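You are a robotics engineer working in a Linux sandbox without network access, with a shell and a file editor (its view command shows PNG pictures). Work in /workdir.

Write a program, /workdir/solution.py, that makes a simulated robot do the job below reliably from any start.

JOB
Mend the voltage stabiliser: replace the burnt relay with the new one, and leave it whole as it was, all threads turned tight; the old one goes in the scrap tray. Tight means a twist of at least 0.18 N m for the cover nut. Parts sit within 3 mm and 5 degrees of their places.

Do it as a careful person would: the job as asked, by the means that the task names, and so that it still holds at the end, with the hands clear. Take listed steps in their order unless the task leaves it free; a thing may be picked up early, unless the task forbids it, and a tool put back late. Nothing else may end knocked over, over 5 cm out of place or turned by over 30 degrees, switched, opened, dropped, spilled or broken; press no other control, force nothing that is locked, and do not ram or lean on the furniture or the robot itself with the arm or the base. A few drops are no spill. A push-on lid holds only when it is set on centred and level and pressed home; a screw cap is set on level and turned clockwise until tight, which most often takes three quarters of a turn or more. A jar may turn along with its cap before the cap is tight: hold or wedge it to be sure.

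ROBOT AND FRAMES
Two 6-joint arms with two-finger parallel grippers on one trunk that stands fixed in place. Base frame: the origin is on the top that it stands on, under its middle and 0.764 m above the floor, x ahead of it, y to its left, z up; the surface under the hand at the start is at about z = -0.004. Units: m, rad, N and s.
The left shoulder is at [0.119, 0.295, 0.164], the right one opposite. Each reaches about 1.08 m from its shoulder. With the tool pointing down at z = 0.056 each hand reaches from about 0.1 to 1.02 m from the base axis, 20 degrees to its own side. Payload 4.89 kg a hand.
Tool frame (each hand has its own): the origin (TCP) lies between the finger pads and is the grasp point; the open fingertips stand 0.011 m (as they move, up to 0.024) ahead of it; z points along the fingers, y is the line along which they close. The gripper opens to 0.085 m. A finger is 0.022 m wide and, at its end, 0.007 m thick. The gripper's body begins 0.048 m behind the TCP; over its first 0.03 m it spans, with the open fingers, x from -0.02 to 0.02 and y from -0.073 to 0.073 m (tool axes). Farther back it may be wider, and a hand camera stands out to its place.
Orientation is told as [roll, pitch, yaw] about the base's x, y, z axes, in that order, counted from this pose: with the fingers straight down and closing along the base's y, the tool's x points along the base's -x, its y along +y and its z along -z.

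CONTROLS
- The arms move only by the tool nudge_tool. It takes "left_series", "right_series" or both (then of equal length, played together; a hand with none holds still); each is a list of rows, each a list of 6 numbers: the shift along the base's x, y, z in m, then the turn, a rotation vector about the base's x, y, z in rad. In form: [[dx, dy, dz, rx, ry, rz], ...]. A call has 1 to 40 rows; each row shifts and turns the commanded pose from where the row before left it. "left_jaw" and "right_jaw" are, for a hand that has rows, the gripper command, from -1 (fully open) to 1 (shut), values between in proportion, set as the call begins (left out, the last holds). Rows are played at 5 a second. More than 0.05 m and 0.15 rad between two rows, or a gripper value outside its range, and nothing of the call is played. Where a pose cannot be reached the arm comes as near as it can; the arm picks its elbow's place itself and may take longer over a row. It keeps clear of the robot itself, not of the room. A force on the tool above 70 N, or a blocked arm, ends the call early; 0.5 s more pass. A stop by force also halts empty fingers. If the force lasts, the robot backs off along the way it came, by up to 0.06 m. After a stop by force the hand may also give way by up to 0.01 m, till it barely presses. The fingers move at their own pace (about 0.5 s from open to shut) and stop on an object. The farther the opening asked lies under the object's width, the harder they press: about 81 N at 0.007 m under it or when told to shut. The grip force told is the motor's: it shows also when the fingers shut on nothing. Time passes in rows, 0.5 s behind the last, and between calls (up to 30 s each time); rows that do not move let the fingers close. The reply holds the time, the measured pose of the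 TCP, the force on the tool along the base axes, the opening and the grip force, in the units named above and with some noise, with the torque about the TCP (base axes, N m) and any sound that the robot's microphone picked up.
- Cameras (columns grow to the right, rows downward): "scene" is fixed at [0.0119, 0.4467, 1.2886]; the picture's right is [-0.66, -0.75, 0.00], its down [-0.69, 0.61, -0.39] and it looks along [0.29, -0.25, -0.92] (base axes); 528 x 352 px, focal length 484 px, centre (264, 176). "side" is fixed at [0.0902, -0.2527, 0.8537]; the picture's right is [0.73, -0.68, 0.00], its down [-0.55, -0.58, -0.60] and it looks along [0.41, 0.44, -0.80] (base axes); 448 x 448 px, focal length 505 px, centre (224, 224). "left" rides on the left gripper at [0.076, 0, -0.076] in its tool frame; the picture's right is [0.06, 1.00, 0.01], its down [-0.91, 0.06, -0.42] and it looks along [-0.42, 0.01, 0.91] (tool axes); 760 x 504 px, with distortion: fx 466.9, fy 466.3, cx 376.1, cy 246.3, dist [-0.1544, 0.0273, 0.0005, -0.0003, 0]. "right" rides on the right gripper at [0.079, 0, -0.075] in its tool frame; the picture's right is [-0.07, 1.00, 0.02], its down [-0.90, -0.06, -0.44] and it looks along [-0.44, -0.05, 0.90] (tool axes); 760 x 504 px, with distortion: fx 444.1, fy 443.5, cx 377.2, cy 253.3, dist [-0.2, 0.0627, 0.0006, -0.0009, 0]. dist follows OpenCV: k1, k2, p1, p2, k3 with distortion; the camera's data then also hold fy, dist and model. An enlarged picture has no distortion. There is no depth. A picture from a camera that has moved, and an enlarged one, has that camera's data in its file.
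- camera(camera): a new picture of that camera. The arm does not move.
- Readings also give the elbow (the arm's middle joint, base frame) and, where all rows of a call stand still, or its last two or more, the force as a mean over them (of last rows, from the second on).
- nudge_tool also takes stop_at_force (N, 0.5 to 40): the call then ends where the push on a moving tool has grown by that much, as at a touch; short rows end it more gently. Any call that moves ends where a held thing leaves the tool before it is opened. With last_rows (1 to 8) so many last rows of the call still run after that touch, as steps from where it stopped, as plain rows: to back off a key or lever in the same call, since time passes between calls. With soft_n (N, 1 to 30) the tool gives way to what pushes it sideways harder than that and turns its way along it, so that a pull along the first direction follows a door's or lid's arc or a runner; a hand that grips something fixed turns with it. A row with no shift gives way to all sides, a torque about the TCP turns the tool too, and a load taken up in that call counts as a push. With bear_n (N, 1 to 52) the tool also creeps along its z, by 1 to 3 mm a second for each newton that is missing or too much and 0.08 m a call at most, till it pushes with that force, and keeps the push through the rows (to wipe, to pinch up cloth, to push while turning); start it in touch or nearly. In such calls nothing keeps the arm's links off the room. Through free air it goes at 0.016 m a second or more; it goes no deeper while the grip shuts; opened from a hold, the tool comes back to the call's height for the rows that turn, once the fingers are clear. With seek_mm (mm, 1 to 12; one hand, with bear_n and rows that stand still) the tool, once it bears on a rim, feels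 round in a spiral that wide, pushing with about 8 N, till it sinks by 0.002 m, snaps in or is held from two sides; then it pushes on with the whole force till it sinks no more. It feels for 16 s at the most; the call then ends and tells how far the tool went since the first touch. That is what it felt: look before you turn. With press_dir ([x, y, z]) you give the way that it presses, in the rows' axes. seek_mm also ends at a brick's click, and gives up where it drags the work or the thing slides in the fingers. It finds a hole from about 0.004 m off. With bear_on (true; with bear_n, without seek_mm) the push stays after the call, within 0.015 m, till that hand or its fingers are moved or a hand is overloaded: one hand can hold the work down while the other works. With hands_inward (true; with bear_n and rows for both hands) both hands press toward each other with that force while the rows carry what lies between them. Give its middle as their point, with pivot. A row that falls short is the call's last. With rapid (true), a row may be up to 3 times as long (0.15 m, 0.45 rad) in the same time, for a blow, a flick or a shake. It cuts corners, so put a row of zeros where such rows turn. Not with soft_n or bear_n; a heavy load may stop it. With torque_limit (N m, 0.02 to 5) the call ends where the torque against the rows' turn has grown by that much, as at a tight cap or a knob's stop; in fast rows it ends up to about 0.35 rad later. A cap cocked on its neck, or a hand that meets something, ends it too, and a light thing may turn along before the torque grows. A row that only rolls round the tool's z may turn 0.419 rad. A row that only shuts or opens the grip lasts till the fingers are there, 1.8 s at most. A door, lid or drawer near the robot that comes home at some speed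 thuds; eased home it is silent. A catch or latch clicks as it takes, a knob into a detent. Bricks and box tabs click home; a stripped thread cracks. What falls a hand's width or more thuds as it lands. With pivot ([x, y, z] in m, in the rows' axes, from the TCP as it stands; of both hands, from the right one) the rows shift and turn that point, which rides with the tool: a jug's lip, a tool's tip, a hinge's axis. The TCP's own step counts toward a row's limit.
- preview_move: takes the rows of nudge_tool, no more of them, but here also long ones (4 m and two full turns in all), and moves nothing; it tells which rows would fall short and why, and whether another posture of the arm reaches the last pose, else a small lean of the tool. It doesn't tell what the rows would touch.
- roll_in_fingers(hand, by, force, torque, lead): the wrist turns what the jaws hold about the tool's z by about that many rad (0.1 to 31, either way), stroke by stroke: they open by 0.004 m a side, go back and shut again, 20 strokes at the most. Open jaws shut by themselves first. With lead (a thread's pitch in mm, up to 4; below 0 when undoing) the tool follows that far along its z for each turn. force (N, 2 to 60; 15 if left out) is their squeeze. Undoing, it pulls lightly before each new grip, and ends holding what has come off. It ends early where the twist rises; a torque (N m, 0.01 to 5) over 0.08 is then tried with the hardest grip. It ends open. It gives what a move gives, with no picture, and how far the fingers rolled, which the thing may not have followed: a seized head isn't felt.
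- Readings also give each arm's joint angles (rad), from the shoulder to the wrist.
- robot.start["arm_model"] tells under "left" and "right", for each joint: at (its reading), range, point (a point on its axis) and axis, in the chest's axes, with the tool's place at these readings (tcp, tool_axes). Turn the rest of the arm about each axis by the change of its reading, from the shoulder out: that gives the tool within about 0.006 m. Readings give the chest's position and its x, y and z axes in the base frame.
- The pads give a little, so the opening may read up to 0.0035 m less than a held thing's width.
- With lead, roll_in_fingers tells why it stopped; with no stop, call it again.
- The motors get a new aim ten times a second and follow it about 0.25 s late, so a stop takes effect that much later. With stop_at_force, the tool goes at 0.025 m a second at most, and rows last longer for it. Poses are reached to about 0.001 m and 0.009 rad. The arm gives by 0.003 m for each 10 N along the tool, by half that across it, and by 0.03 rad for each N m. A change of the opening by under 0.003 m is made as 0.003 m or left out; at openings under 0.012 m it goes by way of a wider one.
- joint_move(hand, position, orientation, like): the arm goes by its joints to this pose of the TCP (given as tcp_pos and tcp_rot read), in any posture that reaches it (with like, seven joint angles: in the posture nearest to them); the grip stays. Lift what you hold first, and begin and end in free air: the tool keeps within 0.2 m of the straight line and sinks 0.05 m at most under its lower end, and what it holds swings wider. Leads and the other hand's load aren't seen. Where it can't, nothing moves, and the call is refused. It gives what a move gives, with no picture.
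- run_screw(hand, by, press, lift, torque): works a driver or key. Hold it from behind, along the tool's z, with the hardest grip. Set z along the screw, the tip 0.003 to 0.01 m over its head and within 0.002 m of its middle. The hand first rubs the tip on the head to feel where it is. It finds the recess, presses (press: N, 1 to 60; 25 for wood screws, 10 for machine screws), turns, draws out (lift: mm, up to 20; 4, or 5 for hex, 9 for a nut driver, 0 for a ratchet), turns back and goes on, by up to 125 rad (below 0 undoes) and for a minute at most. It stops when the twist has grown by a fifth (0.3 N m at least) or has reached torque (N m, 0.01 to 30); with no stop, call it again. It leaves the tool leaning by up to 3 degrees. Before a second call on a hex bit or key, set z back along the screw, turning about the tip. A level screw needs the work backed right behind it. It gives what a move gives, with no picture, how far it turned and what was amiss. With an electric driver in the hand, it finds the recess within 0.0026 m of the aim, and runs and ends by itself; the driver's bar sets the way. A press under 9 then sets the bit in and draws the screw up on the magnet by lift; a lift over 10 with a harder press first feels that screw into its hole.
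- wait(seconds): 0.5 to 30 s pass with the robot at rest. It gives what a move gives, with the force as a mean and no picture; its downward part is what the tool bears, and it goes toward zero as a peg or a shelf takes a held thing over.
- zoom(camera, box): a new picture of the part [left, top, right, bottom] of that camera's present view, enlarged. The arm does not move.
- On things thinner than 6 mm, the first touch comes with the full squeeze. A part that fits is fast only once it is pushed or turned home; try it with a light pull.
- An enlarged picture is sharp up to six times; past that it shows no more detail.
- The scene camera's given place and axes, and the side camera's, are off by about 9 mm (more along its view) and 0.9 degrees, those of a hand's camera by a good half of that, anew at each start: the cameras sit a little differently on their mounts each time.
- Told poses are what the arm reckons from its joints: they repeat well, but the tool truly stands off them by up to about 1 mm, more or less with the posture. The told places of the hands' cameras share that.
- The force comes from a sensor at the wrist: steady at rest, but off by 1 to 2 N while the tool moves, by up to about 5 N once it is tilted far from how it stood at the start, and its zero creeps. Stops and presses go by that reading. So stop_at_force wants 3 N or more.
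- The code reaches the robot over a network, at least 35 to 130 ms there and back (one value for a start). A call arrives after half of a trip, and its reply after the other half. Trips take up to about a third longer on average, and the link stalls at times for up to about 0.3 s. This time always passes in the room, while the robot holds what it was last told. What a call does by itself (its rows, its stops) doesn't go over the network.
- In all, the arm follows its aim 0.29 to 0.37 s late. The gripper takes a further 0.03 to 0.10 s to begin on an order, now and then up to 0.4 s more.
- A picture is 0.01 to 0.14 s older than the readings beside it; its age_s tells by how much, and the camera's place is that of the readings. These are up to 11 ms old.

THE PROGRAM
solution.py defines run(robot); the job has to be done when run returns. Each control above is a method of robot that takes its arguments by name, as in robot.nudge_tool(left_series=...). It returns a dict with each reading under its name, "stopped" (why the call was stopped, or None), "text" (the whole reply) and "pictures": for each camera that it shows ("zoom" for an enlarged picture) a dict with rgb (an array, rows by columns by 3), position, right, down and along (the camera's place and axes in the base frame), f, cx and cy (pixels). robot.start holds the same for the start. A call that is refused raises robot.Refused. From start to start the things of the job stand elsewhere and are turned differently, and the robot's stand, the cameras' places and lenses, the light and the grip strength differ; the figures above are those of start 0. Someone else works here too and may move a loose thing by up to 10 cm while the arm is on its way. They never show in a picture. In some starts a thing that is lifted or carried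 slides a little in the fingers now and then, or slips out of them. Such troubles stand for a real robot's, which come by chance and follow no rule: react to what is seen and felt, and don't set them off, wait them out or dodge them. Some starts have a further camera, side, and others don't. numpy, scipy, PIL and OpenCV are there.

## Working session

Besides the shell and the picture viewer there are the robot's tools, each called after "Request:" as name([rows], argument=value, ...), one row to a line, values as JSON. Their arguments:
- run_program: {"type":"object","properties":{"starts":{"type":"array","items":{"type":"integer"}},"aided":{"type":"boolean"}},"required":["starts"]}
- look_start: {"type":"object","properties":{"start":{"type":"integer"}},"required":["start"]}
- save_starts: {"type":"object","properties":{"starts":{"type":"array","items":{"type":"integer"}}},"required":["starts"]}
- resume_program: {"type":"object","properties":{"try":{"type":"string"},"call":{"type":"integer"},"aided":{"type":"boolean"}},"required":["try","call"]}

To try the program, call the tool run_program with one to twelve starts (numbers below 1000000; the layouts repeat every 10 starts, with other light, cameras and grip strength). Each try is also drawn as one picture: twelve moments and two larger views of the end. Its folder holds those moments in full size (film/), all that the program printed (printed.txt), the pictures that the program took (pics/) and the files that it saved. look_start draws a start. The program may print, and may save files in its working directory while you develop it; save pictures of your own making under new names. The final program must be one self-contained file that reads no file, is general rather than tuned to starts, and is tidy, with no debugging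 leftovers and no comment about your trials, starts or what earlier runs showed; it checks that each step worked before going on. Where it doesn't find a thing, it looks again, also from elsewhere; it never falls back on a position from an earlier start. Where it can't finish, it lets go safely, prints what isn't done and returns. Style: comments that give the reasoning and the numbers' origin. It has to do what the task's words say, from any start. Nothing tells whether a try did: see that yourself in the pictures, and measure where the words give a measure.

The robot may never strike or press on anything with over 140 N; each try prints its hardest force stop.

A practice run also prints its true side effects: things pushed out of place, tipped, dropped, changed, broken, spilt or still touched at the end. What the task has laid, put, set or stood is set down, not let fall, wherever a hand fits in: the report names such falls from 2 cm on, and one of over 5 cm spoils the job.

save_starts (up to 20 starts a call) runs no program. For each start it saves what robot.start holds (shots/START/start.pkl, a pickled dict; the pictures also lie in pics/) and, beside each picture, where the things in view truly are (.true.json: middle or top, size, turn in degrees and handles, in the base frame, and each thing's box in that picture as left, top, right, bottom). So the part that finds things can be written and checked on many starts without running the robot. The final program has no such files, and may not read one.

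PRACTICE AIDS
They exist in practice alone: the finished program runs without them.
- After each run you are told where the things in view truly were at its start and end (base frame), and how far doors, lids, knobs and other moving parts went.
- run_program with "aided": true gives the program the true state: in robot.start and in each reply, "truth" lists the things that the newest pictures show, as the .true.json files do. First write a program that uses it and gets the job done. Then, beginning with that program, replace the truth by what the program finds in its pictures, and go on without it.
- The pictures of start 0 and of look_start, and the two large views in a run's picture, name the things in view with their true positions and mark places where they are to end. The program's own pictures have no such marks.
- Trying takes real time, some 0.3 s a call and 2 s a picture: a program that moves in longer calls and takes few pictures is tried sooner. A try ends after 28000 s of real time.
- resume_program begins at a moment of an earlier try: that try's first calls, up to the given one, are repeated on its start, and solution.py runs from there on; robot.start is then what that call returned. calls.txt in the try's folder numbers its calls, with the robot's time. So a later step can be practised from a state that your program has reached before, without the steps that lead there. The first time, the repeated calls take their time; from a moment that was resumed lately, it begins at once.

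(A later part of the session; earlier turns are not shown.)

```bash
cd /workdir && cat dev/ctx.sh; dev/ctx.sh 039_start67 "passed its limit" 14 2 260; echo ------; cat dev/p7*.py | head -330
```

```text
#!/bin/bash
# ctx.sh RUN PATTERN [before] [max]
grep -v "preview" runs/$1/trace.txt | grep -B${3:-6} -A1 -m${4:-1} "$2" | sed "s/nudge //; s/'stop_at_force'/saf/; s/stopped in row/row/; s/, / /g" | cut -c1-${5:-190}
#142 t264 r [0.4667 0.0761 0.109] [0.003 0.0 -0.356] F [-0.8 0.3 0.0] T [-0.07 -0.1 -0.02] w 0.0377 0.1 {'right_jaw': 0.106}  OTHER [-5.4 7.4 17.4]
#143 t268 r [0.4678 0.0767 0.1101] [0.007 0.002 -2.765] F [2.7 1.7 1.4] T [-0.03 -0.03 -0.04] w 0.0235 91.4 {'right_jaw': 1.0}  OTHER [-5.0 7.4 17.2]
#144 t269 r [0.4678 0.0767 0.1101] [0.007 0.0 -2.759] F [0.4 0.2 0.0] T [0.03 0.0 -0.03] w 0.0235 92.1 {saf: 4} row 3 (right hand): TOUCH 
#145 t271 l [0.3864 0.1524 0.102] [0.01 -0.761 -1.136] F [-0.6 4.3 13.2] T [-0.07 0.29 -0.19] w 0.0 81.3   
#146 t272 l [0.3865 0.1524 0.102] [0.009 -0.759 -1.134] F [-5.6 7.9 17.4] T [-0.03 0.36 -0.18] w 0.0 81.4   
#147 t276 r [0.4663 0.0756 0.1093] [-0.007 -0.002 -0.356] F [-0.3 -0.5 -0.1] T [0.07 -0.03 -0.02] w 0.038 0.1 {'right_jaw': 0.106}  OTHER [-5.1 7.5 17.3]
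#148 t280 r [0.4679 0.0761 0.1101] [-0.003 0.0 -2.758] F [3.7 0.8 -0.1] T [-0.04 -0.01 -0.03] w 0.0241 92.0 {'right_jaw': 1.0}  OTHER [-3.9 6.6 16.8]
#149 t281 r [0.4679 0.0761 0.1101] [-0.002 -0.001 -2.756] F [0.3 -0.7 0.1] T [0.0 -0.07 -0.01] w 0.0241 92.0 {saf: 4} row 3 (right hand): TOUCH 
#150 t283 l [0.3867 0.1522 0.102] [0.011 -0.761 -1.136] F [-0.4 4.0 12.9] T [-0.07 0.28 -0.19] w 0.0 81.3   
#151 t284 l [0.3867 0.1522 0.1019] [0.009 -0.761 -1.134] F [-5.3 7.5 20.1] T [-0.03 0.38 -0.19] w 0.0 81.9   
#152 t288 r [0.4659 0.0766 0.1103] [-0.002 0.0 -0.354] F [0.1 -0.2 -0.3] T [0.01 0.02 -0.02] w 0.0383 0.1 {'right_jaw': 0.106}  OTHER [-5.6 7.6 20.1]
#153 t292 r [0.4687 0.0764 0.1111] [-0.004 0.005 -2.766] F [3.0 -3.6 9.9] T [-0.05 0.15 -0.02] w 0.0241 92.0 {'right_jaw': 1.0}  OTHER [-15.4 16.3 29.3]
#154 t292 r [0.4686 0.0763 0.1111] [-0.005 0.007 -2.765] F [4.3 -0.8 -0.1] T [0.16 0.11 -0.04] w 0.0241 91.7 {saf: 4} row 1 (right hand): TOUCH 
#155 t294 l [0.3867 0.152 0.1023] [0.011 -0.761 -1.136] F [-0.5 1.8 8.5] T [-0.06 0.18 -0.17] w 0.0 81.5   OTHER [6.2 1.5 -0.3]
#156 t296 l [0.3873 0.1515 0.1024] [0.009 -0.761 -1.135] F [2.8 -0.7 1.2] T [-0.08 0.16 -0.14] w 0.0 81.5  stops so far: 1 the hardest at 80 N | row 4 (left hand): the force on the tool passed its limit at 80 N (the readings are from after the stop); the comma
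Setback: row 4 (left hand): the force on the tool passed its limit at 80 N (the readings are from after the stop); the commanded pose is now the measured one.
      at take_nut_off:1556 > unscrew_nut:1516 > stroke:1504 > spin:1491 > keep_pressing:263 > go:231
------


# -------------------------------------------------- picking up, setting down

STEEPEST = np.radians(59)  # leaning farther, the hand's body would meet the table
# Grips about the closing line: square to a face, or slanting so that a quarter turn in the air is possible.
SLANTS = np.radians([face + slant for face in (0, 90, 180, 270) for slant in (0, 20, -20, 35, -35, 45)])
SPARE = 0.018  # the fingers open this much wider than what they take
PARKING_AREA = np.array([[0.2, -0.34], [0.65, 0.47]])


def lean_of(hand):
    return np.pi - tilt(hand)


def gripped_range(thing, hand):
    """Where the thing begins and ends along the closing line. The cover is taken by its handle."""
    places = apply(inv(hand), thing.world(COVER.first_part) if thing.shape is COVER else thing.corners)[:, 1]
    return places.min(), places.max()


def width_across(thing, hand):
    return np.ptp(gripped_range(thing, hand))


def lowest_tip(hand, width):
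    return apply(hand, np.concatenate(finger_boxes(width)))[:, 2].min()


def grasp_of(thing, closing, slant, end_on=False):
    """The hand's pose round the thing. Without slant it comes from the thing's own top; end on, it closes on that."""
    hand = pose(thing.mark, thing.frame[:3, :3] @ rot(end_on * np.pi / 2 * X)) @ hand_pose((0, 0, 0), closing, slant)
    width = width_across(thing, hand)
    hand = hand @ pose((0, np.mean(gripped_range(thing, hand)), thing.shape.depth - tip_length(width)))
    # Slanting fingertips grip a little higher, to stay off what the thing lies on.
    too_low = thing.corners[:, 2].min() + 0.001 - lowest_tip(hand, width)
    return shifted(hand, np.clip(too_low, 0, 0.003) * way_out(hand))


def top_grasps(thing):
    """The grasps for fitting a part. Across its width, the relay shows the camera its contacts, and so any slide."""
    return [grasp_of(thing, closing, 0) for closing in (thing.shape.closings if thing.shape is NUT else (0, np.pi))]


def ups(thing, hand):
    """The directions that may point up when the thing is set down from this grasp, the most upright first.
    The hand's body and camera must stay off the table."""
    body = apply(hand, [corner for corner in hand_shape(0).corners if corner[2] < 0])
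    axes = sorted([*thing.frame[:3, :3].T, *-thing.frame[:3, :3].T], key=lambda up: up @ hand[:3, 2])
    slanting = [up for up in axes[1:]
                if -up @ hand[:3, 2] > np.cos(STEEPEST) and min(body @ up) > min(thing.corners @ up)]
    return sorted(axes[:1] + slanting, key=lambda up: -round(up @ thing.frame[:3, 2]))


def pressing(point, yaw, lean, width):
    """The leaning hand's pose with the lowest edge of its fingertips at the point."""
    return hand_pose(point, yaw, lean) @ pose((-0.011, 0, -tip_length(width)))


class Handler(Finder):
    """Picks things up and sets them down."""

    def __init__(self, robot):
        super().__init__(robot)
        self.clutter, self.failed_grasps = np.zeros((0, 3)), []

    def grip(self, arm, thing, grasps):
        """Shuts the fingers on the thing; returns its pose in the hand. Of the grasps that have room, it takes
        the first that hasn't failed yet."""
        def failures(grasp):
            return sum(np.abs(grasp - failed).max() < 0.04 for failed in self.failed_grasps)

        def opening(grasp):
            return width_across(thing, grasp) + SPARE

        grasp = self.approach(arm, sorted(grasps, key=failures), opening, [thing])
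        if arm is self.right:
            self.glance(thing)
        self.failed_grasps.append(grasp)  # until it has worked
        if arm.feel(grasp, force=6, step=0.005):
            raise Trouble(f"the fingers met something on the way to the {thing.name}")
        arm.set_width(0)
        # The pads give, so the opening reads up to 3.5 mm short.
        if not -0.0045 < arm.width - width_across(thing, grasp) < 0.002:
            raise Trouble(f"the fingers didn't get the {thing.name}")
        self.failed_grasps.clear()
        # Shutting squares and centres the thing; along the pads it stays where the hand really came to.
        miss = apply(inv(arm.pose), thing.mark) - apply(inv(grasp), thing.mark)
        return shifted(inv(grasp) @ thing.frame, miss * (1, 0, 1))

    def lift(self, arm, thing, grasps):
        arm.grip, arm.load = self.grip(arm, thing, grasps), thing
        # The hollow cover must leave along its walls, even if it lies askew.
        self.withdraw(arm, thing.frame[:3, 2] if thing.shape is COVER else None)

    def any_grasps(self, arm, thing, to_right_it):
        """All grasps, the easiest first; or those first that bring the thing nearest to standing upright."""
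        def effort(grasp):
            up = ups(thing, grasp)[0]
            righting = 2 * up @ grasp[:3, 2] - 10 * up @ thing.frame[:3, 2]
            return lean_of(grasp) ** 2 + 0.01 * arm.roll(grasp) ** 2 + to_right_it * righting

        # What has rolled against a wall leaves room for the fingers only at its ends.
        lines = [(closing, False) for closing in thing.shape.closings] + [(0, True), (np.pi, True)]
        lines, slants = (lines[:2], SLANTS[:3]) if thing.shape is COVER else (lines, SLANTS)
        grasps = [grasp_of(thing, closing, slant, end_on) for closing, end_on in lines for slant in slants]
        grasps = sorted((grasp for grasp in grasps if lean_of(grasp) < STEEPEST), key=effort)
        if not grasps:
            raise Trouble(f"the {thing.name} lies so that it can't be gripped")
        return grasps

    def release(self, arm):
        arm.load = None
        arm.set_width(arm.width + SPARE)
        self.withdraw(arm)

    def standings(self, arm, spots, costs, height, turns=12):
        """Poses of the load at these spots, cheapest first. A little chance keeps a bad choice from recurring."""
        thing = arm.load
        choices = sorted((cost + 0.02 * (abs(yaw) + RANDOM.random()), *spot[:2], yaw)
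                         for spot, cost in zip(spots, costs) for yaw in np.linspace(-np.pi, np.pi, turns + 1)[1:])
        for up in ups(thing, arm.pose):
            about_mark = pose(-thing.mark) @ righted(thing, up)
            # Slanting fingers may reach a few millimetres lower than a flat nut does.
            lowest = min(thing.at(about_mark).corners[:, 2].min(), lowest_tip(about_mark @ inv(arm.grip), arm.width))
            yield from (level(x, y, height - lowest, yaw) @ about_mark for _, x, y, yaw in choices)

    def set_down(self, arm, frames, margins):
        goal = self.approach(arm, (frame @ inv(arm.grip) for frame in frames), arm.width, (), margins, floor=-0.001)
        early = arm.lower(goal, late=0.04)
        arm.load.frame = shifted(arm.load.frame, -early * Z)  # what has slid in the fingers touches early
        arm.grip = inv(arm.pose) @ arm.load.frame
        if early > 0.022:  # it hardly slides that far, so something may lie there: another spot will tell
            self.clutter = np.vstack([self.clutter, at_height(arm.load.frame, self.table)[:3, 3]])
            raise Trouble(f"the {arm.load.name} touched down too early")
        self.release(arm)

    def bare_spots(self, avoided, room):
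        xs, ys = (np.arange(low, high, 0.02) for low, high in PARKING_AREA.T)
        spots = np.array(list(itertools.product(xs, ys, [self.table + 0.01])))
        spots = spots[np.min([thing.distance(spots) for thing in avoided], axis=0) > room]
        return spots[cdist(spots, self.clutter).min(axis=1, initial=1) > 0.04]

    def is_handy(self, arm, thing, margin):
        """Whether, with the other arm parked, there is room for the grasp that the thing needs next, and to lift it."""
        def has_room(grasp):
            width = width_across(thing, grasp) + SPARE
            return (self.is_clear(arm, shifted(grasp, 0.1 * Z), OPEN, FIXTURES, margin)
                    and self.entrance(arm, grasp, width, obstacles, [thing], margin, floor=-0.1) is not None)

        other = self.other_than(arm)
        obstacles = self.besides(arm.load, other.load) + FIXTURES + bulk(other, HOME[other.side], OPEN)
        grasps = top_grasps(thing) if tilt(thing.frame) < 0.1 else self.any_grasps(arm, thing, arm is self.right)[:2]
        return any(map(has_room, grasps))

    def put_on_table(self, arm, taker, avoided):
        """Sets the load down at a near, bare spot where the taker has room to get it; ample room, if it can."""
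        def has_room(thing, room):
            return (all(thing.gap(other) > room for other in avoided)
                    and thing.distance(self.clutter).min(initial=1) > 0.005 and self.is_handy(taker, thing, room / 2))

        spots = self.bare_spots(avoided, 0.05)
        way, *from_feet = cdist([arm.load.mark[:2], self.left.base[:2], self.right.base[:2]], spots[:, :2])
        # Within 0.29 m of an arm's foot its shoulder cramps both hands, so spots well outside of that are better.
        costs = way + 2 * np.maximum(0.39 - np.minimum(*from_feet), 0)
        self.set_down(arm, (frame for room in (0.045, 0.02) for frame in self.standings(arm, spots, costs, self.table)
                            if has_room(arm.load.at(frame), room)), [0.012])
```

```bash
cd /workdir && ls dev; ls runs/039_start41; wc -l dev/p[0-9]_*.py
```

```text
aided1.py
aided2.py
aided3.py
aidhead.py
aidhead0.py
base.py
build.py
ctx.sh
devtail.py
ed.py
exp10.py
exp11.py
exp12.py
exp13.py
exp14.py
exp2.py
exp4.py
exp5.py
exp6.py
exp7.py
exp8.py
exp9.py
lab.py
layouts.py
mkresume.py
mont.py
p1_motion.py
p2_view.py
p3_model.py
p4_fit.py
p5_room.py
p6_eyes.py
p7_hands.py
p8_job.py
plansim.py
res.py
tr.sh
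trace.py
tz.py
util.py
w.py
calls.txt
film
film.png
log.pkl
pics
printed.txt
solution.py
trace.txt
  282 dev/p1_motion.py
  106 dev/p2_view.py
  165 dev/p3_model.py
  259 dev/p4_fit.py
  188 dev/p5_room.py
  128 dev/p6_eyes.py
  167 dev/p7_hands.py
  450 dev/p8_job.py
 1745 total
```

```bash
cd /workdir && cat dev/p1_motion.py
```

```text
"""Mends the voltage stabiliser: nut off, cover off, burnt relay to the tray, new relay in, cover on, nut tight.

The right hand's camera is calibrated on the table's speckles. Every part is then found by fitting a model of
its edges to pictures from several sides, and every move is checked against those models. The right hand does
the fitting, the left one pulls the burnt relay, and whichever is free holds the light box down.
Each step looks before it acts and again afterward, so it can begin afresh when a part has slipped or been moved.
"""

import contextlib
import functools
import itertools

import cv2
import numpy as np
from scipy import ndimage
from scipy.optimize import least_squares
from scipy.spatial import ConvexHull
from scipy.spatial.distance import cdist
from scipy.spatial.transform import Rotation

X, Y, Z = np.eye(3)
COMPASS = np.array([(np.cos(angle), np.sin(angle), 0) for angle in np.arange(8) * np.pi / 4])
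OPEN = 0.085


class Trouble(Exception):
    """A step did not work; it may work when it is begun afresh."""


class NotSeen(Trouble):
    """The camera didn't show what was looked for."""


class NoRoom(Trouble):
    """No clear way was found, so nothing has moved."""


# ---------------------------------------------------------------- geometry
# A pose is a 4 x 4 matrix, in the base frame unless its name says otherwise.

def rot(vector):
    return Rotation.from_rotvec(vector).as_matrix()


def turn_between(a, b):
    """The rotation vector, in base axes, that turns pose a into pose b."""
    return Rotation.from_matrix(b[:3, :3] @ a[:3, :3].T).as_rotvec()


def pose(place=(0, 0, 0), axes=np.eye(3)):
    result = np.eye(4)
    result[:3, :3], result[:3, 3] = axes, place
    return result


def inv(frame):
    return pose(-frame[:3, :3].T @ frame[:3, 3], frame[:3, :3].T)


def apply(frame, points):
    return np.asarray(points, float) @ frame[:3, :3].T + frame[:3, 3]


def shifted(frame, shift):
    return pose(frame[:3, 3] + shift, frame[:3, :3])


def at_height(frame, z):
    return shifted(frame, (z - frame[2, 3]) * Z)


def level(x, y, z, yaw):
    return pose((x, y, z), rot(yaw * Z))


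def heading(vector):
    return np.arctan2(vector[1], vector[0])


def tilt(frame):
    return np.arccos(np.clip(frame[2, 2], -1, 1))


def unit(vectors):
    return vectors / (np.linalg.norm(vectors, axis=-1, keepdims=True) + 1e-12)


def hand_pose(place, yaw, lean=0.0):
    """Fingers down, camera looking toward yaw; lean > 0 tips the hand to the camera's side."""
    return pose(place, rot(yaw * Z) @ rot(-lean * Y) @ np.diag([-1.0, 1.0, -1.0]))


def tip_length(width):
    """How far the fingertips stand ahead of the TCP: their links swing on an arc."""
    return np.interp(width, [0.025, 0.033, 0.045, 0.06, 0.085], [0.024, 0.0235, 0.0218, 0.0189, 0.011])


# -------------------------------------------------------------------- arms

class Arm:
    """One arm: moves it through poses and keeps track of the pose last commanded.

    Rows shift the commanded pose, which the joints miss by up to 1 mm. Steering from single
    readings would add that miss a second time, so the command is tracked and only drawn toward
    the running mean of the readings.
    """

    def __init__(self, robot, side, readings):
        self.robot, self.side, self.readings = robot, side, readings
        model = robot.start["arm_model"][side]
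        joints = np.array(model["point"]) + robot.start["chest position"]
        tcp = np.array(model["tcp"]) + robot.start["chest position"]
        across = np.array(model["axis"][1])
        self.base = joints[0]
        self.offsets = (joints[[1, 4, 5]] - self.base) @ across
        self.links = [np.linalg.norm(np.cross(joints[b] - joints[a], across)) for a, b in ((1, 3), (3, 4))]
        self.last_link = abs((tcp - joints[5]) @ model["axis"][5])
        self.hand_length = abs((tcp - joints[5]) @ model["axis"][6])
        self.aim, self.samples = self.pose, 1
        self.load = self.grip = None  # the thing that it carries, and that thing's pose in tool axes
        self.push = 0.0  # the force reading at which it holds something down

    def read(self, name):
        return np.array(self.readings[f"{self.side}_{name}"])

    @property
    def pose(self):
        axes = Rotation.from_euler("xyz", self.read("tcp_rot")).as_matrix()
        return pose(self.read("tcp_pos"), axes @ np.diag([-1.0, 1.0, -1.0]))

    @property
    def width(self):
        return float(self.read("gripper_width"))

    @property
    def gripping(self):
        """The motor's force also shows on shut, empty fingers."""
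        return self.read("finger_force") > 8 and self.width > 0.002

    @property
    def holding(self):
        """Whether it grips a part that can be carried: all are over 8 mm wide, but the bare stud is 5."""
        return self.gripping and self.width > 0.008

    def wrist(self, place, pointing):
        """Middle of the wrist, normal of the arm's plane and direction of the last link."""
        middle = place - self.hand_length * pointing
        reach = (middle - self.base)[:2]
        bearing = heading(reach) - np.arcsin(np.clip(self.offsets[2] / np.linalg.norm(reach), -1, 1))
        across = rot(bearing * Z) @ Y
        return middle, across, unit(np.cross(pointing, across))

    def roll(self, frame):
        """The last joint's angle about the tool's z; its stops are at +-3.05 rad."""
        link = self.wrist(frame[:3, 3], frame[:3, 2])[2]
        return np.arctan2(link @ frame[:3, 1], -link @ frame[:3, 0])

    def span(self, frame):
        """From the shoulder to the end of the forearm, within the arm's plane."""
        middle, across, link = self.wrist(frame[:3, 3], frame[:3, 2])
        return middle - self.last_link * link - self.offsets[2] * across - self.base

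    def can_take(self, frame):
        """Whether the joints allow this pose. The elbow stops at a span of 0.155 m; pressing takes 0.01 m more."""
        middle = self.wrist(frame[:3, 3], frame[:3, 2])[0]
        return (np.linalg.norm((middle - self.base)[:2]) > abs(self.offsets[2]) + 0.03 and abs(self.roll(frame)) < 2.92
                and 0.165 < np.linalg.norm(self.span(frame)) < sum(self.links) - 0.02)

    def rolled(self, place, pointing, roll):
        link = self.wrist(place, pointing)[2]
        return pose(place, np.column_stack([-link, np.cross(link, pointing), pointing]) @ rot(roll * Z))

    def between(self, start, end, step=0.04, turn=0.13):
        """Poses on the straight way. The last joint turns evenly, so it never meets its stop."""
        rolls = self.roll(start), self.roll(end)

        def poses(count):
            mixes = [(start * (1 - t) + end * t, rolls[0] * (1 - t) + rolls[1] * t)
                     for t in np.linspace(0, 1, count + 1)]
            return [self.rolled(mix[:3, 3], unit(mix[:3, 2]), roll) for mix, roll in mixes]

        fastest = 6 * max(np.linalg.norm(turn_between(a, b)) for a, b in itertools.pairwise(poses(6)))
        length = np.linalg.norm(end[:3, 3] - start[:3, 3])
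        return poses(max(1, int(np.ceil(max(length / step, fastest / turn) - 1e-6))))[1:]

    def resync(self):
        self.aim, self.samples = self.pose, 1

    def rows(self, poses):
        return [np.r_[b[:3, 3] - a[:3, 3], turn_between(a, b)].round(6).tolist()
                for a, b in itertools.pairwise([self.aim] + poses)]

    def play(self, poses, width=None, **options):
        """One call of nudge_tool through the given poses. Tells why it stopped early, if it did."""
        options[f"{self.side}_series"] = self.rows(poses)
        if width is not None:
            options[f"{self.side}_jaw"] = float(np.clip(1 - 2 * width / OPEN, -1, 1))
        try:
            self.readings.update(self.robot.nudge_tool(**options))
        except self.robot.Refused as refusal:
            raise Trouble(f"a move was refused: {refusal}") from refusal
        stopped = self.readings["stopped"]
        miss = self.pose[:3, 3] - poses[-1][:3, 3]
        free = np.linalg.norm(self.read("force")) < 3
        if stopped or "bear_n" in options or (free and np.linalg.norm(miss) > 0.004):
            self.resync()
        elif free:
            self.samples = min(self.samples + 1, 5)
            twist = turn_between(poses[-1], self.pose) / self.samples
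            self.aim = pose(poses[-1][:3, 3] + miss / self.samples, rot(twist) @ poses[-1][:3, :3])
        else:
            self.aim = poses[-1]
        if self.load:
            self.load.frame = self.pose @ self.grip
            if not self.holding:
                raise Trouble(f"the {self.load.name} slipped out of the fingers")
        return stopped

    def way(self, targets, step, turn=0.13):
        return [frame for start, end in itertools.pairwise([self.aim, *targets])
                for frame in self.between(start, end, step, turn)]

    def go(self, *targets, step=0.035):
        """Moves without a guard. Still rows at the end steady the picture and the force."""
        poses = self.way(targets, step)
        while poses:
            rows = poses[:38]
            stopped = self.play(rows + rows[-1:] * 2)
            # Fingers that cease to press on something are reported as having lost it; any other stop is trouble.
            if stopped and "left the tool" not in stopped:
                raise Trouble(stopped)
            poses = poses[np.argmin([np.linalg.norm(row - self.aim) for row in rows]) if stopped else len(rows):]

    def feel(self, target, force=4, step=0.002):
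        """Moves gently toward the target, until it touches something; tells whether it did."""
        poses = self.way([target], step)
        return any(self.play(poses[first:first + 40], stop_at_force=force) for first in range(0, len(poses), 40))

    def lower(self, goal, early=0.005, late=0.008):
        """Sinks to a touch that is due within these distances of the goal; tells how far above the goal it came."""
        if not self.feel(shifted(goal, early * Z), force=6, step=0.005) and not self.feel(shifted(goal, -late * Z)):
            raise Trouble("there was nothing where a touch was due")
        return self.pose[2, 3] - goal[2, 3]

    def press(self, goal, force):
        """Leans straight down on what lies at the goal, and stays so."""
        self.go(self.aim)
        self.push = self.read("force")[2] + force
        if abs(self.lower(goal)) > 0.005:
            raise Trouble("the hand that was to press came down on something else")
        self.keep_pressing()

    def keep_pressing(self):
        """Builds the push up; any stop of either hand lets it off again. The arm is the spring:
        it gives 0.15 mm a newton in any direction and as much again along the tool."""
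        give = 0.00015 * (Z + self.aim[2, 2] * self.aim[:3, 2])
        for attempt in range(9):
            missing = self.push - self.read("force")[2]
            if missing < 4:
                return
            if attempt == 0:
                self.resync()
            self.go(shifted(self.aim, -min(missing, 20) * give), step=0.002)
        raise Trouble("the push didn't build up")

    def seek(self):
        """Lets what bears on a rim feel round for its opening."""
        if not self.play([self.aim] * 3, bear_n=8, seek_mm=4):
            self.aim = shifted(self.pose, -0.0024 * Z)  # without a stop, the command stays 8 N deep
            self.go(self.pose)

    def set_width(self, width):
        """Three still rows cover the gripper's delay of up to 0.5 s."""
        if abs(width - self.width) > 0.002:
            self.play([self.aim] * 3, width)

    def reaches(self, targets):
        rows = self.rows(self.way(targets, 0.15, 0.5))
        try:
            return "every row is in reach" in self.robot.preview_move(**{f"{self.side}_series": rows})["text"]
        except self.robot.Refused:
            return False
```

```bash
cd /workdir && cat dev/p8_job.py
```

```text
# ------------------------------------------------------------------ the job

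PITCH = 0.00097  # of the stud's thread, as the nut rises on it
LEAD_IN = 0.0054  # the nut sinks this far over the stud's tip before the thread takes
TIGHT = 0.32  # N m; the job asks for 0.18, and the wrist's reading scatters by 0.05
NUT_OPENING = 0.038
AWAY = -1.0  # this roll turns the right hand's camera away from the left arm
# Places on the cover's top that are 15 mm inside its edge, and far enough from the nut for a second hand.
HOLDS = np.array([(-65, -45, 73.7), (-68, -25, 73.7), (-35, -48, 73.7), (0, -48, 73.7)]) / 1000
# Beside the relay's end of the box, the right hand needs this room to hold the chassis down.
ELBOW_ROOM = solid(8, box((88, 230), (-55, 25), (0, 100)))


class Job(Handler):
    """The steps of the repair. Each looks first, and acts on what it sees; it returns True once it sees
    that its part is done. So a step is simply begun afresh after a slip or a miss."""

    def __init__(self, robot):
        super().__init__(robot)
        self.chassis, self.cover, self.nut = Thing("chassis", CHASSIS), Thing("cover", COVER), Thing("nut", NUT)
        self.old, self.new = Thing("burnt relay", OLD_RELAY), Thing("new relay", NEW_RELAY)
        self.tray = Thing("scrap tray", TRAY)
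        self.snapped = self.tight = False
        self.survey_ways = itertools.cycle([False, True])

    # What is where

    def on_chassis(self, point):
        return pose(self.chassis.world(point), self.chassis.frame[:3, :3])

    def is_closed(self):
        seated = self.table + self.cover.scale * (COVER.corners + COVER_SEAT)[:, 2]
        return np.abs(self.cover.corners[:, 2] - seated).max() < 0.0025

    def in_socket(self, relay):
        x, y, z = self.chassis.local(relay.frame[:3, 3]) - SEAT
        return np.hypot(x, y) < 0.004 and z < 0.009 and tilt(relay.frame) < 0.15  # on the rim it stands 11 mm high

    def in_tray(self, relay):
        x, y, z = self.tray.local(relay.mark)
        return max(abs(x), abs(y)) < 0.05 and z < 0.036  # upright on the floor, its middle is 31 mm high

    def on_stud(self):
        x, y, z = self.chassis.local(self.nut.frame[:3, 3]) - STUD_TIP
        return np.hypot(x, y) < 0.004 and z < -0.003 and tilt(self.nut.frame) < 0.2

    def nut_gap(self):
        return self.nut.frame[2, 3] - self.cover.world(NUT_SEAT)[2]

    def work_area(self):
        return [self.chassis, Thing("room to work", ELBOW_ROOM, self.chassis.frame)]

    def is_aside(self, thing):
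        return (tilt(thing.frame) < 0.1 and thing.frame[2, 3] < self.table + 0.005
                and all(thing.gap(other) > 0.012 for other in self.work_area()))

    def look_over(self, *things):
        """Brings these things' poses up to date; neighbours share their pictures."""
        views, looked_at = [], None
        for thing in things:
            riders = [(relay, inv(self.chassis.frame) @ relay.frame)
                      for relay in (self.old, self.new) if relay is not thing and self.in_socket(relay)]
            if not (views and np.linalg.norm(thing.mark - looked_at) < 0.1 and self.refit(thing, views)):
                views, looked_at = self.locate(thing), thing.mark
            if thing is self.cover and self.is_closed():
                self.chassis.frame = at_height(thing.frame, self.table)
            for relay, seat in riders:
                relay.frame = self.chassis.frame @ seat

    # Common moves

    def free_hands(self):
        """Lets go of whatever is gripped or held down, and sets down whatever is carried."""
        for arm in (self.left, self.right):
            if not arm.holding:
                arm.load = None
            if arm.gripping and not arm.load:
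                arm.set_width(arm.width + 0.012)
        for arm in (self.right, self.left) if self.left.load else (self.left, self.right):
            self.get_clear(arm)
            if arm.load:
                self.put_aside(arm)
            if arm is self.left or self.left.load:
                self.park(arm)

    def put_aside(self, arm):
        taker = self.left if arm.load is self.old else self.right
        self.put_on_table(arm, taker, self.besides(arm.load, self.chassis) + self.work_area() + FIXTURES)

    def take(self, arm, thing, grasps):
        """Lifts a loose thing. Where this hand has no room, the other brings it into the open for the next round."""
        try:
            self.lift(arm, thing, grasps)
        except NoRoom:
            helper = self.other_than(arm)
            self.park(arm)
            self.lift(helper, thing, self.any_grasps(helper, thing, to_right_it=False))
            self.put_aside(helper)
            raise

    def stand_aside(self, thing):
        """True if the thing stands upright on the table and out of the way; otherwise moves it toward that."""
        if self.is_aside(thing) and self.is_handy(self.right, thing, 0.002):
            return True
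        self.take(self.right, thing, self.any_grasps(self.right, thing, to_right_it=True))
        self.put_aside(self.right)
        return False

    def fetch(self, thing, targets, spared):
        """Takes a standing thing from above to just over one of its targets; returns the hand's goal."""
        arm = self.right

        def rolling(grasp):
            at_target = min(abs(arm.roll(target @ inv(thing.frame) @ grasp)) for target in targets)
            return max(abs(arm.roll(grasp)), at_target)

        self.take(arm, thing, sorted(top_grasps(thing), key=rolling))
        goals = sorted((target @ inv(arm.grip) for target in targets), key=lambda goal: abs(arm.roll(goal) - AWAY))
        goal = self.approach(arm, goals, arm.width, spared)
        self.check_grip()
        return goal

    # Getting one's bearings

    def take_stock(self, views):
        leaflet = find_leaflet(views, self.table)
        lid = search(Thing("box", COVER_WITH_NUT), views, TABLE_AREA, self.table + COVER_SEAT[2], GROWING, [leaflet])
        print("   box %.2f" % lid.share, lid.scale, check(lid))  # DEV
        if lid.share < SURE:
            raise Trouble("the stabiliser wasn't found")
        for thing in (self.chassis, self.cover, self.nut, self.old, self.new):
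            thing.scale = lid.scale
        self.cover.frame, self.chassis.frame = lid.frame, at_height(lid.frame, self.table)
        self.nut.frame, self.old.frame = self.on_chassis(COVER_SEAT + NUT_SEAT), self.on_chassis(SEAT)
        self.tray.frame = self.find_tray(views, TABLE_AREA, [leaflet, lid])
        self.new.frame = search(self.new, views, TABLE_AREA, self.table, SLIDING, [leaflet, lid, self.tray]).frame
        self.things = [leaflet, self.chassis, self.cover, self.nut, self.old, self.new, self.tray]
        self.clutter = find_clutter(views, TABLE_AREA, self.table, self.things)

    def get_bearings(self):
        self.things = []
        views = self.survey(backward=next(self.survey_ways))
        # The survey only tells the camera's turn. That is enough to find a bare spot to finish the calibration on.
        self.table = calibrate(views, self.table, shift_too=False)
        self.take_stock(views)
        spots = self.bare_spots(self.things + FIXTURES, 0.05)
        room = np.min([thing.distance(spots) for thing in self.besides(self.new)], axis=0)
        merit = np.minimum(room, 0.15) - 0.5 * np.linalg.norm(spots[:, :2] - HOME["right"][:2, 3], axis=1)
        self.calibrate_at(spots[np.argmax(merit)], views)
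        self.take_stock(views)
        return True

    def stand_new_relay_up(self):
        self.look_over(self.new)
        return self.stand_aside(self.new)

    # The nut

    def hold_cover(self):
        """The light box would turn with the nut, so the left hand presses on the cover, leaning away from the nut."""
        turns = sorted(np.arange(-1.2, 0.9, 0.2), key=lambda turn: abs(turn + 0.35))
        goals = [pressing(point, heading(self.cover.world(NUT_SEAT) - point) + turn, lean, 0)
                 for lean in (0.75, 0.6) for point in self.cover.world(HOLDS) for turn in turns]
        self.left.press(self.approach(self.left, goals, 0, [self.cover, self.chassis], margins=(0.018, 0.01)), 20)

    def at_nut(self, roll):
        return self.right.rolled(self.nut.mark + (tip_length(0.025) - NUT.depth) * Z, -Z, roll)

    def reach_for_nut(self):
        goals = [self.at_nut(AWAY + more) for more in (0, 0.7, -0.7)]
        goal = self.approach(self.right, goals, NUT_OPENING, [self.nut, self.cover, self.chassis])
        self.hold_cover()
        self.glance(self.nut)
        if self.right.feel(goal, force=6, step=0.005):
            raise Trouble("the fingers met something on the way to the nut")

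    def free_rolls(self):
        """The ends of the roll about the nut within which the camera stays clear of the other hand."""
        def has_room(roll):
            return self.is_clear(arm, self.at_nut(roll), NUT_OPENING, obstacles, 0.006)

        arm, obstacles = self.right, self.obstacles(self.right, self.nut, self.cover, self.chassis)
        ends = []
        for limit in (-2.85, 2.85):
            rolls = np.linspace(arm.roll(arm.aim), limit, 20)
            ends.append([rolls[0], *itertools.takewhile(has_room, rolls)][-1])
        if ends[1] - ends[0] < 1.5:
            raise Trouble("there is no room to turn the nut")
        return ends

    def spin(self, roll, width, **options):
        """Sets the fingers, then rolls about the nut. Rows that only roll may turn 0.419 rad."""
        arm = self.right
        self.left.keep_pressing()
        now = arm.roll(arm.aim)
        rolls = np.linspace(now, roll, 2 + int(abs(roll - now) / 0.4))
        return arm.play([arm.aim] * 3 + [self.at_nut(roll) for roll in rolls], width, **options)

    def stroke(self, start, end, width, **options):
        """Turns the nut by one stroke of the wrist, following it along its thread. Rising rolls screw it on."""
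        def follow(roll):
            height = first_height + PITCH * (start - roll) / (2 * np.pi)
            ends = self.cover.world(NUT_SEAT)[2], self.thread_top() + 0.001
            self.nut.frame = at_height(self.nut.frame, np.clip(height, *ends))

        first_height = self.nut.frame[2, 3]
        self.spin(start, NUT_OPENING)
        follow(end)
        stopped = self.spin(end, width, **options)
        follow(self.right.roll(self.right.aim))
        return stopped

    def thread_top(self):
        return self.chassis.world(STUD_TIP)[2] - LEAD_IN

    def unscrew_nut(self):
        arm, (low, high) = self.right, self.free_rolls()
        for _ in range(int(60 / (high - low))):  # the whole thread takes 41 rad
            self.stroke(high, low, 0)
            if not arm.holding:
                raise Trouble("the fingers lost the nut")
            if self.nut.frame[2, 3] > self.thread_top() - 0.0015:
                # A light pull tells whether it has come off: on its thread it doesn't rise at all.
                grip, start = inv(self.at_nut(low)) @ self.nut.frame, arm.pose[2, 3]
                arm.feel(shifted(arm.aim, 0.008 * Z))
                if arm.pose[2, 3] - start > 0.002:
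                    arm.grip, arm.load = grip, self.nut
                    arm.go(at_height(arm.aim, start + 0.012), step=0.002)  # it may still rub on the stud's tip
                    return
        raise Trouble("the nut didn't come off")

    def tighten_nut(self, low, high):
        """Turns on in short steps with the hardest grip; tells whether two of them met a tight nut's twist."""
        self.spin(low, NUT_OPENING)
        idle, twists = self.right.read("wrist_torque")[2], []
        for roll in np.arange(low + 0.3, high, 0.3)[:8]:  # on a seated nut, each step adds about 0.08 N m
            self.spin(roll, 0)
            twists.append(self.right.read("wrist_torque")[2] - idle)  # at once: the pads creep, and the twist fades
            if len(twists) > 1 and not 0.1 < sorted(twists)[-2] < TIGHT:  # a free nut takes 0.06 at most
                break
        print("   twists", idle, np.round(twists, 2), "gap %.1f" % (1000 * self.nut_gap()))  # DEV
        return sorted(twists)[-2] > 0.22  # weak pads may slip short of TIGHT

    def screw_nut_down(self):
        low, high = self.free_rolls()
        for _ in range(int(80 / (high - low))):
            # In these fast strokes the stop comes late, so the grip is light enough to slip before the thread suffers.
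            stopped = self.stroke(low, high, 0.025 * self.nut.scale - 0.0028, torque_limit=0.2)
            if self.nut_gap() < (0.002 if stopped else 0.0001) and self.tighten_nut(low, high):
                self.tight = True
                return
        raise Trouble("the nut didn't get tight")

    def take_nut_off(self):
        self.look_over(*([self.cover] if self.on_stud() else []), self.nut)
        if not self.on_stud():
            return self.stand_aside(self.nut)
        self.reach_for_nut()
        self.unscrew_nut()
        return False

    def put_nut_on(self):
        arm = self.right
        self.look_over(self.cover, self.nut)
        if self.on_stud():
            if self.tight and self.nut_gap() < 0.002:
                return True
            self.reach_for_nut()
            if self.tight:  # tight, yet not down: it is cocked
                self.tight = False
                return self.unscrew_nut()
        elif self.stand_aside(self.nut):
            targets = [level(*self.chassis.world(STUD_TIP), yaw) for yaw in NUT.closings]
            goal = self.fetch(self.nut, targets, [self.cover, self.chassis])
            self.hold_cover()
            if arm.lower(goal, late=LEAD_IN + 0.006) > -0.004:
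                arm.seek()
            if arm.pose[2, 3] - goal[2, 3] > -0.003:
                raise Trouble("the nut didn't find the stud")
            arm.load = None
        else:
            return False
        self.screw_nut_down()
        return False

    # The cover

    def take_cover_off(self):
        self.look_over(self.cover)
        return self.stand_aside(self.cover)

    def put_cover_on(self):
        arm = self.right
        self.look_over(*([self.chassis] if self.is_aside(self.cover) else []), self.cover)
        if self.is_closed():
            return True
        if self.stand_aside(self.cover):
            goal = self.fetch(self.cover, [self.on_chassis(COVER_SEAT)], [self.chassis, self.new])
            if arm.lower(goal, early=0.02) > 0.003:
                arm.seek()
            if arm.pose[2, 3] - goal[2, 3] > 0.011:  # off by 1 mm, it stops 14 mm high; less comes from a slide
                raise Trouble("the cover didn't find its place")
            self.release(arm)
        return False

    # The relays

    def hold_chassis(self):
        """The socket holds harder than the chassis weighs, so the right hand presses on the plate: astride the relay,
        or, if the leaflet is in the way of that, with shut fingers on the corner next to it."""
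        def reach(width, holds):
            inward = heading(-self.chassis.frame[:, 0])
            goals = [pressing(self.chassis.world((x, y, PLATE_TOP)), inward + turn, lean, width)
                     for x, y, turn, lean in holds]
            return self.approach(self.right, goals, width, [self.chassis, self.old])

        try:  # a turned hand moves in a little, to keep both fingertips on the plate
            goal = reach(0.05, [(0.079 - 0.029 * abs(turn), SEAT[1], turn, 0.52 + 0.3 * abs(turn))
                                for turn in (0, 0.1, -0.1, 0.2, -0.2)])
        except NoRoom:
            goal = reach(0, [(0.073, -0.046, turn, lean) for turn, lean in ((-0.45, 0.7), (-0.6, 0.7), (-0.8, 0.8))])
        self.right.press(goal, 32)

    def pull_old_relay(self):
        left, right = self.left, self.right
        self.hold_chassis()
        grip = self.grip(left, self.old, [grasp_of(self.old, 0, slant) for slant in (0.37, 0.33)])
        right.keep_pressing()
        start, idle = left.aim, left.read("force")[2]
        left.go(shifted(start, 0.028 * Z), step=0.0012)  # the plug's 11 mm, and the arm's give at 50 N
        if idle - left.read("force")[2] > 6 or not left.holding:
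            left.feel(start)
            raise Trouble("the burnt relay didn't come out")
        left.grip, left.load = grip, self.old
        self.withdraw(right)
        self.withdraw(left)

    def has_fallen_in(self, views):
        """Looks for the burnt relay anywhere in the tray."""
        relay, area = Thing("relay", SCRAPPED_RELAY, None, self.old.scale), self.tray.mark[:2] + [[-0.036], [0.036]]
        for freedom in (SLIDING, FREE):
            found = search(relay, views, area, self.table + TRAY_FLOOR, freedom)
            print("   in tray %.2f %.0f" % (found.share, found.evidence))  # DEV
            if found.evidence > 5 and self.in_tray(found):
                self.old.frame = found.frame
                return True
        return False

    def scrap_old_relay(self):
        left = self.left
        views, nearby = self.look_round(self.tray, 0.33), self.tray.mark[:2] + [[-0.13], [0.13]]
        self.tray.frame = self.find_tray(views, nearby, self.besides(self.tray, self.old))
        if not (self.in_socket(self.old) or self.refit(self.old, views) or self.has_fallen_in(views)):
            self.look_over(self.old)
        if self.in_tray(self.old):
            return True
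        self.look_over(self.chassis)
        if self.in_socket(self.old):
            self.pull_old_relay()
        else:
            self.look_over(self.old)
            self.park(self.right)
            grasps = self.any_grasps(left, self.old, to_right_it=False)
            # The tray may stand so near to the arm's foot that only a leaning hand gets in.
            self.take(left, self.old, sorted(grasps, key=lambda grasp: round(abs(grasp[2, 0] + 0.35), 1)))
        offsets = (0, 0.009, 0.018)
        spots = self.tray.mark + np.outer(offsets, unit((self.tray.mark - left.base) * (1, 1, 0)))
        frames = self.standings(left, spots, offsets, self.table + TRAY_FLOOR, turns=36)
        self.set_down(left, frames, (0.012, 0.009, 0.006, SQUEEZE))
        return False

    def plug_new_relay_in(self):
        arm = self.right
        self.look_over(self.chassis, self.new)
        if self.in_socket(self.new):
            if self.snapped and self.new.frame[2, 3] - self.chassis.world(SEAT)[2] < 0.002:
                return True
            # Pads may slide before the plug is home; shut fingertips on its top can't.
            top = self.new.world((0, 0, 0.0434)) + tip_length(0) * Z
            goal = self.approach(arm, [arm.rolled(top, -Z, roll) for roll in (0, 1, -1)], 0, [self.new])
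            arm.press(goal, 60)  # a plug takes up to 49 N
            self.snapped = True
        elif self.stand_aside(self.new):
            seats = [self.on_chassis(SEAT) @ level(0, 0, 0, yaw) for yaw in (0, np.pi)]  # it fits either way round
            goal = self.fetch(self.new, seats, [self.chassis])
            if arm.lower(goal, early=0.016) > 0.008:
                arm.seek()
            arm.feel(shifted(arm.aim, -0.03 * Z), force=40)
            self.snapped = "snap" in self.readings["text"]
            if arm.pose[2, 3] - goal[2, 3] > 0.008:
                raise Trouble("the new relay didn't find the socket")
            self.release(arm)
        return False

    # The whole

    def achieve(self, step):
        """A step takes two rounds, and each fall costs up to three more. A dozen failures in a row aren't chance."""
        failures = 0
        for _ in range(45):
            try:
                self.free_hands()
                if failures:
                    self.park(self.right)  # other ways are open from there
                if step():
                    return True
                failures = 0
            except (Trouble, ValueError, cv2.error) as trouble:  # the last two: a picture with too little to go by
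                print(f"Setback: {trouble}.")
                dump(self)  # DEV
                failures += 1
                if failures == 12:
                    break
        return False

    def finish(self):
        """Leaves with empty hands, even where no tidy way is left."""
        try:
            self.free_hands()
            self.park(self.right)
        except Trouble:
            for arm in (self.left, self.right):
                with contextlib.suppress(Trouble):
                    if arm.load:
                        arm.feel(at_height(arm.aim, self.table), step=0.005)
                    arm.load = None
                    arm.set_width(arm.width + SPARE)
                    arm.feel(shifted(arm.aim, 0.1 * Z), force=15, step=0.005)


def run(robot):
    job = Job(robot)
    steps = [("find the things", job.get_bearings),
             ("stand the new relay up", job.stand_new_relay_up),
             ("take the nut off", job.take_nut_off),
             ("take the cover off", job.take_cover_off),
             ("put the burnt relay in the scrap tray", job.scrap_old_relay),
             ("plug the new relay in", job.plug_new_relay_in),
             ("put the cover on", job.put_cover_on),
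             ("screw the nut tight", job.put_nut_on)]
    for arm in (job.right, job.left):
        with contextlib.suppress(Trouble):
            arm.go(at_height(arm.aim, 0.38))  # above all that stands on the table, wherever that may be
    while steps and job.achieve(steps[0][1]):
        print("== done:", steps[0][0], job.readings["clock"])  # DEV
        steps.pop(0)
    job.finish()
    print("Not done: " + "; ".join(name for name, _ in steps) + "." if steps else "The stabiliser is mended.")
```

```bash
cd /workdir && head -5 runs/038_start67/calls.txt | cut -c1-250; grep -n -i "limit at\|passed its" runs/038_start67/calls.txt | cut -c1-250; cat runs/038_start67/printed.txt | cut -c1-250; echo ----; grep -v preview runs/039_start67/trace.txt | sed "s/nudge //; s/'stop_at_force'/saf/; s/stopped in row/row/; s/, / /g" | awk '/^#15[3-9] |^#16[0-9] |^#17[0-9] |^#18[0-5] /' | cut -c1-200; grep -h "twists" runs/039_start*/trace.txt runs/039_start*/printed.txt
```

```text
1 1.8 s nudge_tool
2 3.7 s nudge_tool
3 3.8 s preview_move
4 7.0 s nudge_tool
5 7.1 s preview_move
Setback: the nut is no longer where it was.
The stabiliser is mended.
----
#153 t292 r [0.4687 0.0764 0.1111] [-0.004 0.005 -2.766] F [3.0 -3.6 9.9] T [-0.05 0.15 -0.02] w 0.0241 92.0 {'right_jaw': 1.0}  OTHER [-15.4 16.3 29.3]
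#154 t292 r [0.4686 0.0763 0.1111] [-0.005 0.007 -2.765] F [4.3 -0.8 -0.1] T [0.16 0.11 -0.04] w 0.0241 91.7 {saf: 4} row 1 (right hand): TOUCH 
#155 t294 l [0.3867 0.152 0.1023] [0.011 -0.761 -1.136] F [-0.5 1.8 8.5] T [-0.06 0.18 -0.17] w 0.0 81.5   OTHER [6.2 1.5 -0.3]
#156 t296 l [0.3873 0.1515 0.1024] [0.009 -0.761 -1.135] F [2.8 -0.7 1.2] T [-0.08 0.16 -0.14] w 0.0 81.5  stops so far: 1 the hardest at 80 N | row 4 (left hand): the force on the tool passed its lim
#157 t297 r [0.4685 0.0755 0.111] [-0.002 0.009 -2.766] F [-0.5 0.2 -0.4] T [-0.04 -0.08 -0.03] w 0.0351 0.5 {'right_jaw': 0.165} stops so far: 1 the hardest at 80 N 
#158 t299 l [0.3736 0.1797 0.1342] [0.021 -0.764 -1.143] F [1.9 -0.2 -1.4] T [-0.1 0.16 -0.15] w 0.0 72.7  stops so far: 1 the hardest at 80 N 
#160 t305 l [0.4502 0.5812 0.3601] [0.002 0.0 -0.002] F [0.0 -0.1 0.6] T [0.03 0.0 0.02] w 0.0 72.8  stops so far: 1 the hardest at 80 N 
#161 t307 r [0.4686 0.0755 0.1563] [-0.002 0.009 -2.766] F [0.1 -0.3 -0.4] T [0.03 0.01 -0.04] w 0.0351 0.2  stops so far: 1 the hardest at 80 N 
#163 t312 r [0.3599 -0.1995 0.3599] [0.0 0.003 1.571] F [0.2 -0.4 0.3] T [0.07 0.02 -0.03] w 0.0351 0.1  stops so far: 1 the hardest at 80 N 
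#165 t314 r [0.3599 -0.1994 0.3599] [0.0 0.003 1.571] F [0.0 -0.5 0.1] T [0.06 0.0 -0.03] w 0.0351 0.0  stops so far: 1 the hardest at 80 N 
#166 t315 r [0.3599 -0.1994 0.3599] [0.0 0.003 1.571] F [0.4 -0.3 -0.1] T [0.04 0.05 -0.03] w 0.0853 0.0 {'right_jaw': -1.0} stops so far: 1 the hardest at 80 N 
#167 t320 r [0.4394 0.0941 0.2352] [0.004 -0.099 3.093] F [-0.2 -0.3 0.5] T [0.05 -0.04 -0.02] w 0.0853 0.0  stops so far: 1 the hardest at 80 N 
#170 t325 r [0.431 0.0578 0.2352] [0.0 -0.101 1.197] F [0.4 -0.4 0.2] T [0.03 0.05 -0.03] w 0.0853 0.0  stops so far: 1 the hardest at 80 N 
#173 t330 r [0.399 0.0772 0.2351] [0.0 -0.098 -0.705] F [0.4 -0.7 0.2] T [0.1 0.06 -0.04] w 0.0853 0.0  stops so far: 1 the hardest at 80 N 
#176 t332 r [0.399 0.0772 0.2351] [0.0 -0.098 -0.705] F [0.2 -0.5 0.3] T [0.06 0.02 -0.05] w 0.0853 0.2  stops so far: 1 the hardest at 80 N 
#177 t334 r [0.399 0.0772 0.2351] [0.0 -0.098 -0.705] F [-0.3 -0.8 0.1] T [0.11 -0.06 -0.04] w 0.0377 0.3 {'right_jaw': 0.106} stops so far: 1 the hardest at 80 N 
#178 t340 r [0.4677 0.0743 0.1557] [-0.002 -0.002 1.674] F [-0.6 -0.4 0.1] T [0.03 -0.09 -0.03] w 0.0377 0.0  stops so far: 1 the hardest at 80 N 
#180 t345 l [0.3873 0.1525 0.1327] [-0.007 -0.751 -1.133] F [2.3 -0.9 -1.1] T [-0.02 0.24 -0.17] w 0.0 72.2  stops so far: 1 the hardest at 80 N 
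#181 t346 l [0.3873 0.1526 0.1327] [-0.007 -0.751 -1.133] F [2.3 -0.5 -1.0] T [-0.05 0.25 -0.17] w 0.0 73.0  stops so far: 1 the hardest at 80 N 
#182 t348 l [0.3876 0.1517 0.1073] [0.002 -0.751 -1.145] F [2.0 -0.3 0.0] T [0.03 0.25 -0.15] w 0.0 73.4 {saf: 6} stops so far: 1 the hardest at 80 N 
#183 t350 l [0.3874 0.1517 0.1025] [0.0 -0.751 -1.143] F [1.9 0.1 -0.2] T [-0.11 0.18 -0.16] w 0.0 81.2 {saf: 4} stops so far: 1 the hardest at 80 N | row 6 (left hand): TOUCH 
#184 t351 l [0.3875 0.1516 0.1023] [0.004 -0.754 -1.147] F [-0.3 3.1 11.5] T [-0.11 0.21 -0.17] w 0.0 81.4  stops so far: 1 the hardest at 80 N 
#185 t353 l [0.3875 0.1516 0.1022] [0.005 -0.756 -1.147] F [-2.0 3.6 18.2] T [-0.12 0.22 -0.15] w 0.0 82.2  stops so far: 1 the hardest at 80 N 
   twists 0.0 [0.12 0.18 0.27 0.32 0.39] gap 0.0
   twists -0.02 [0.02 0.02] gap 0.0
   twists -0.03 [0.01 0.02] gap 0.0
   twists -0.02 [0.01 0.01] gap 0.0
   twists -0.03 [0.01 0.  ] gap 0.0
   twists -0.03 [0.02 0.01] gap 0.0
   twists -0.03 [0.02 0.01] gap 0.0
   twists -0.03 [0.02 0.1 ] gap 0.0
   twists -0.02 [0.15 0.17 0.3  0.51 0.47] gap 0.0
```

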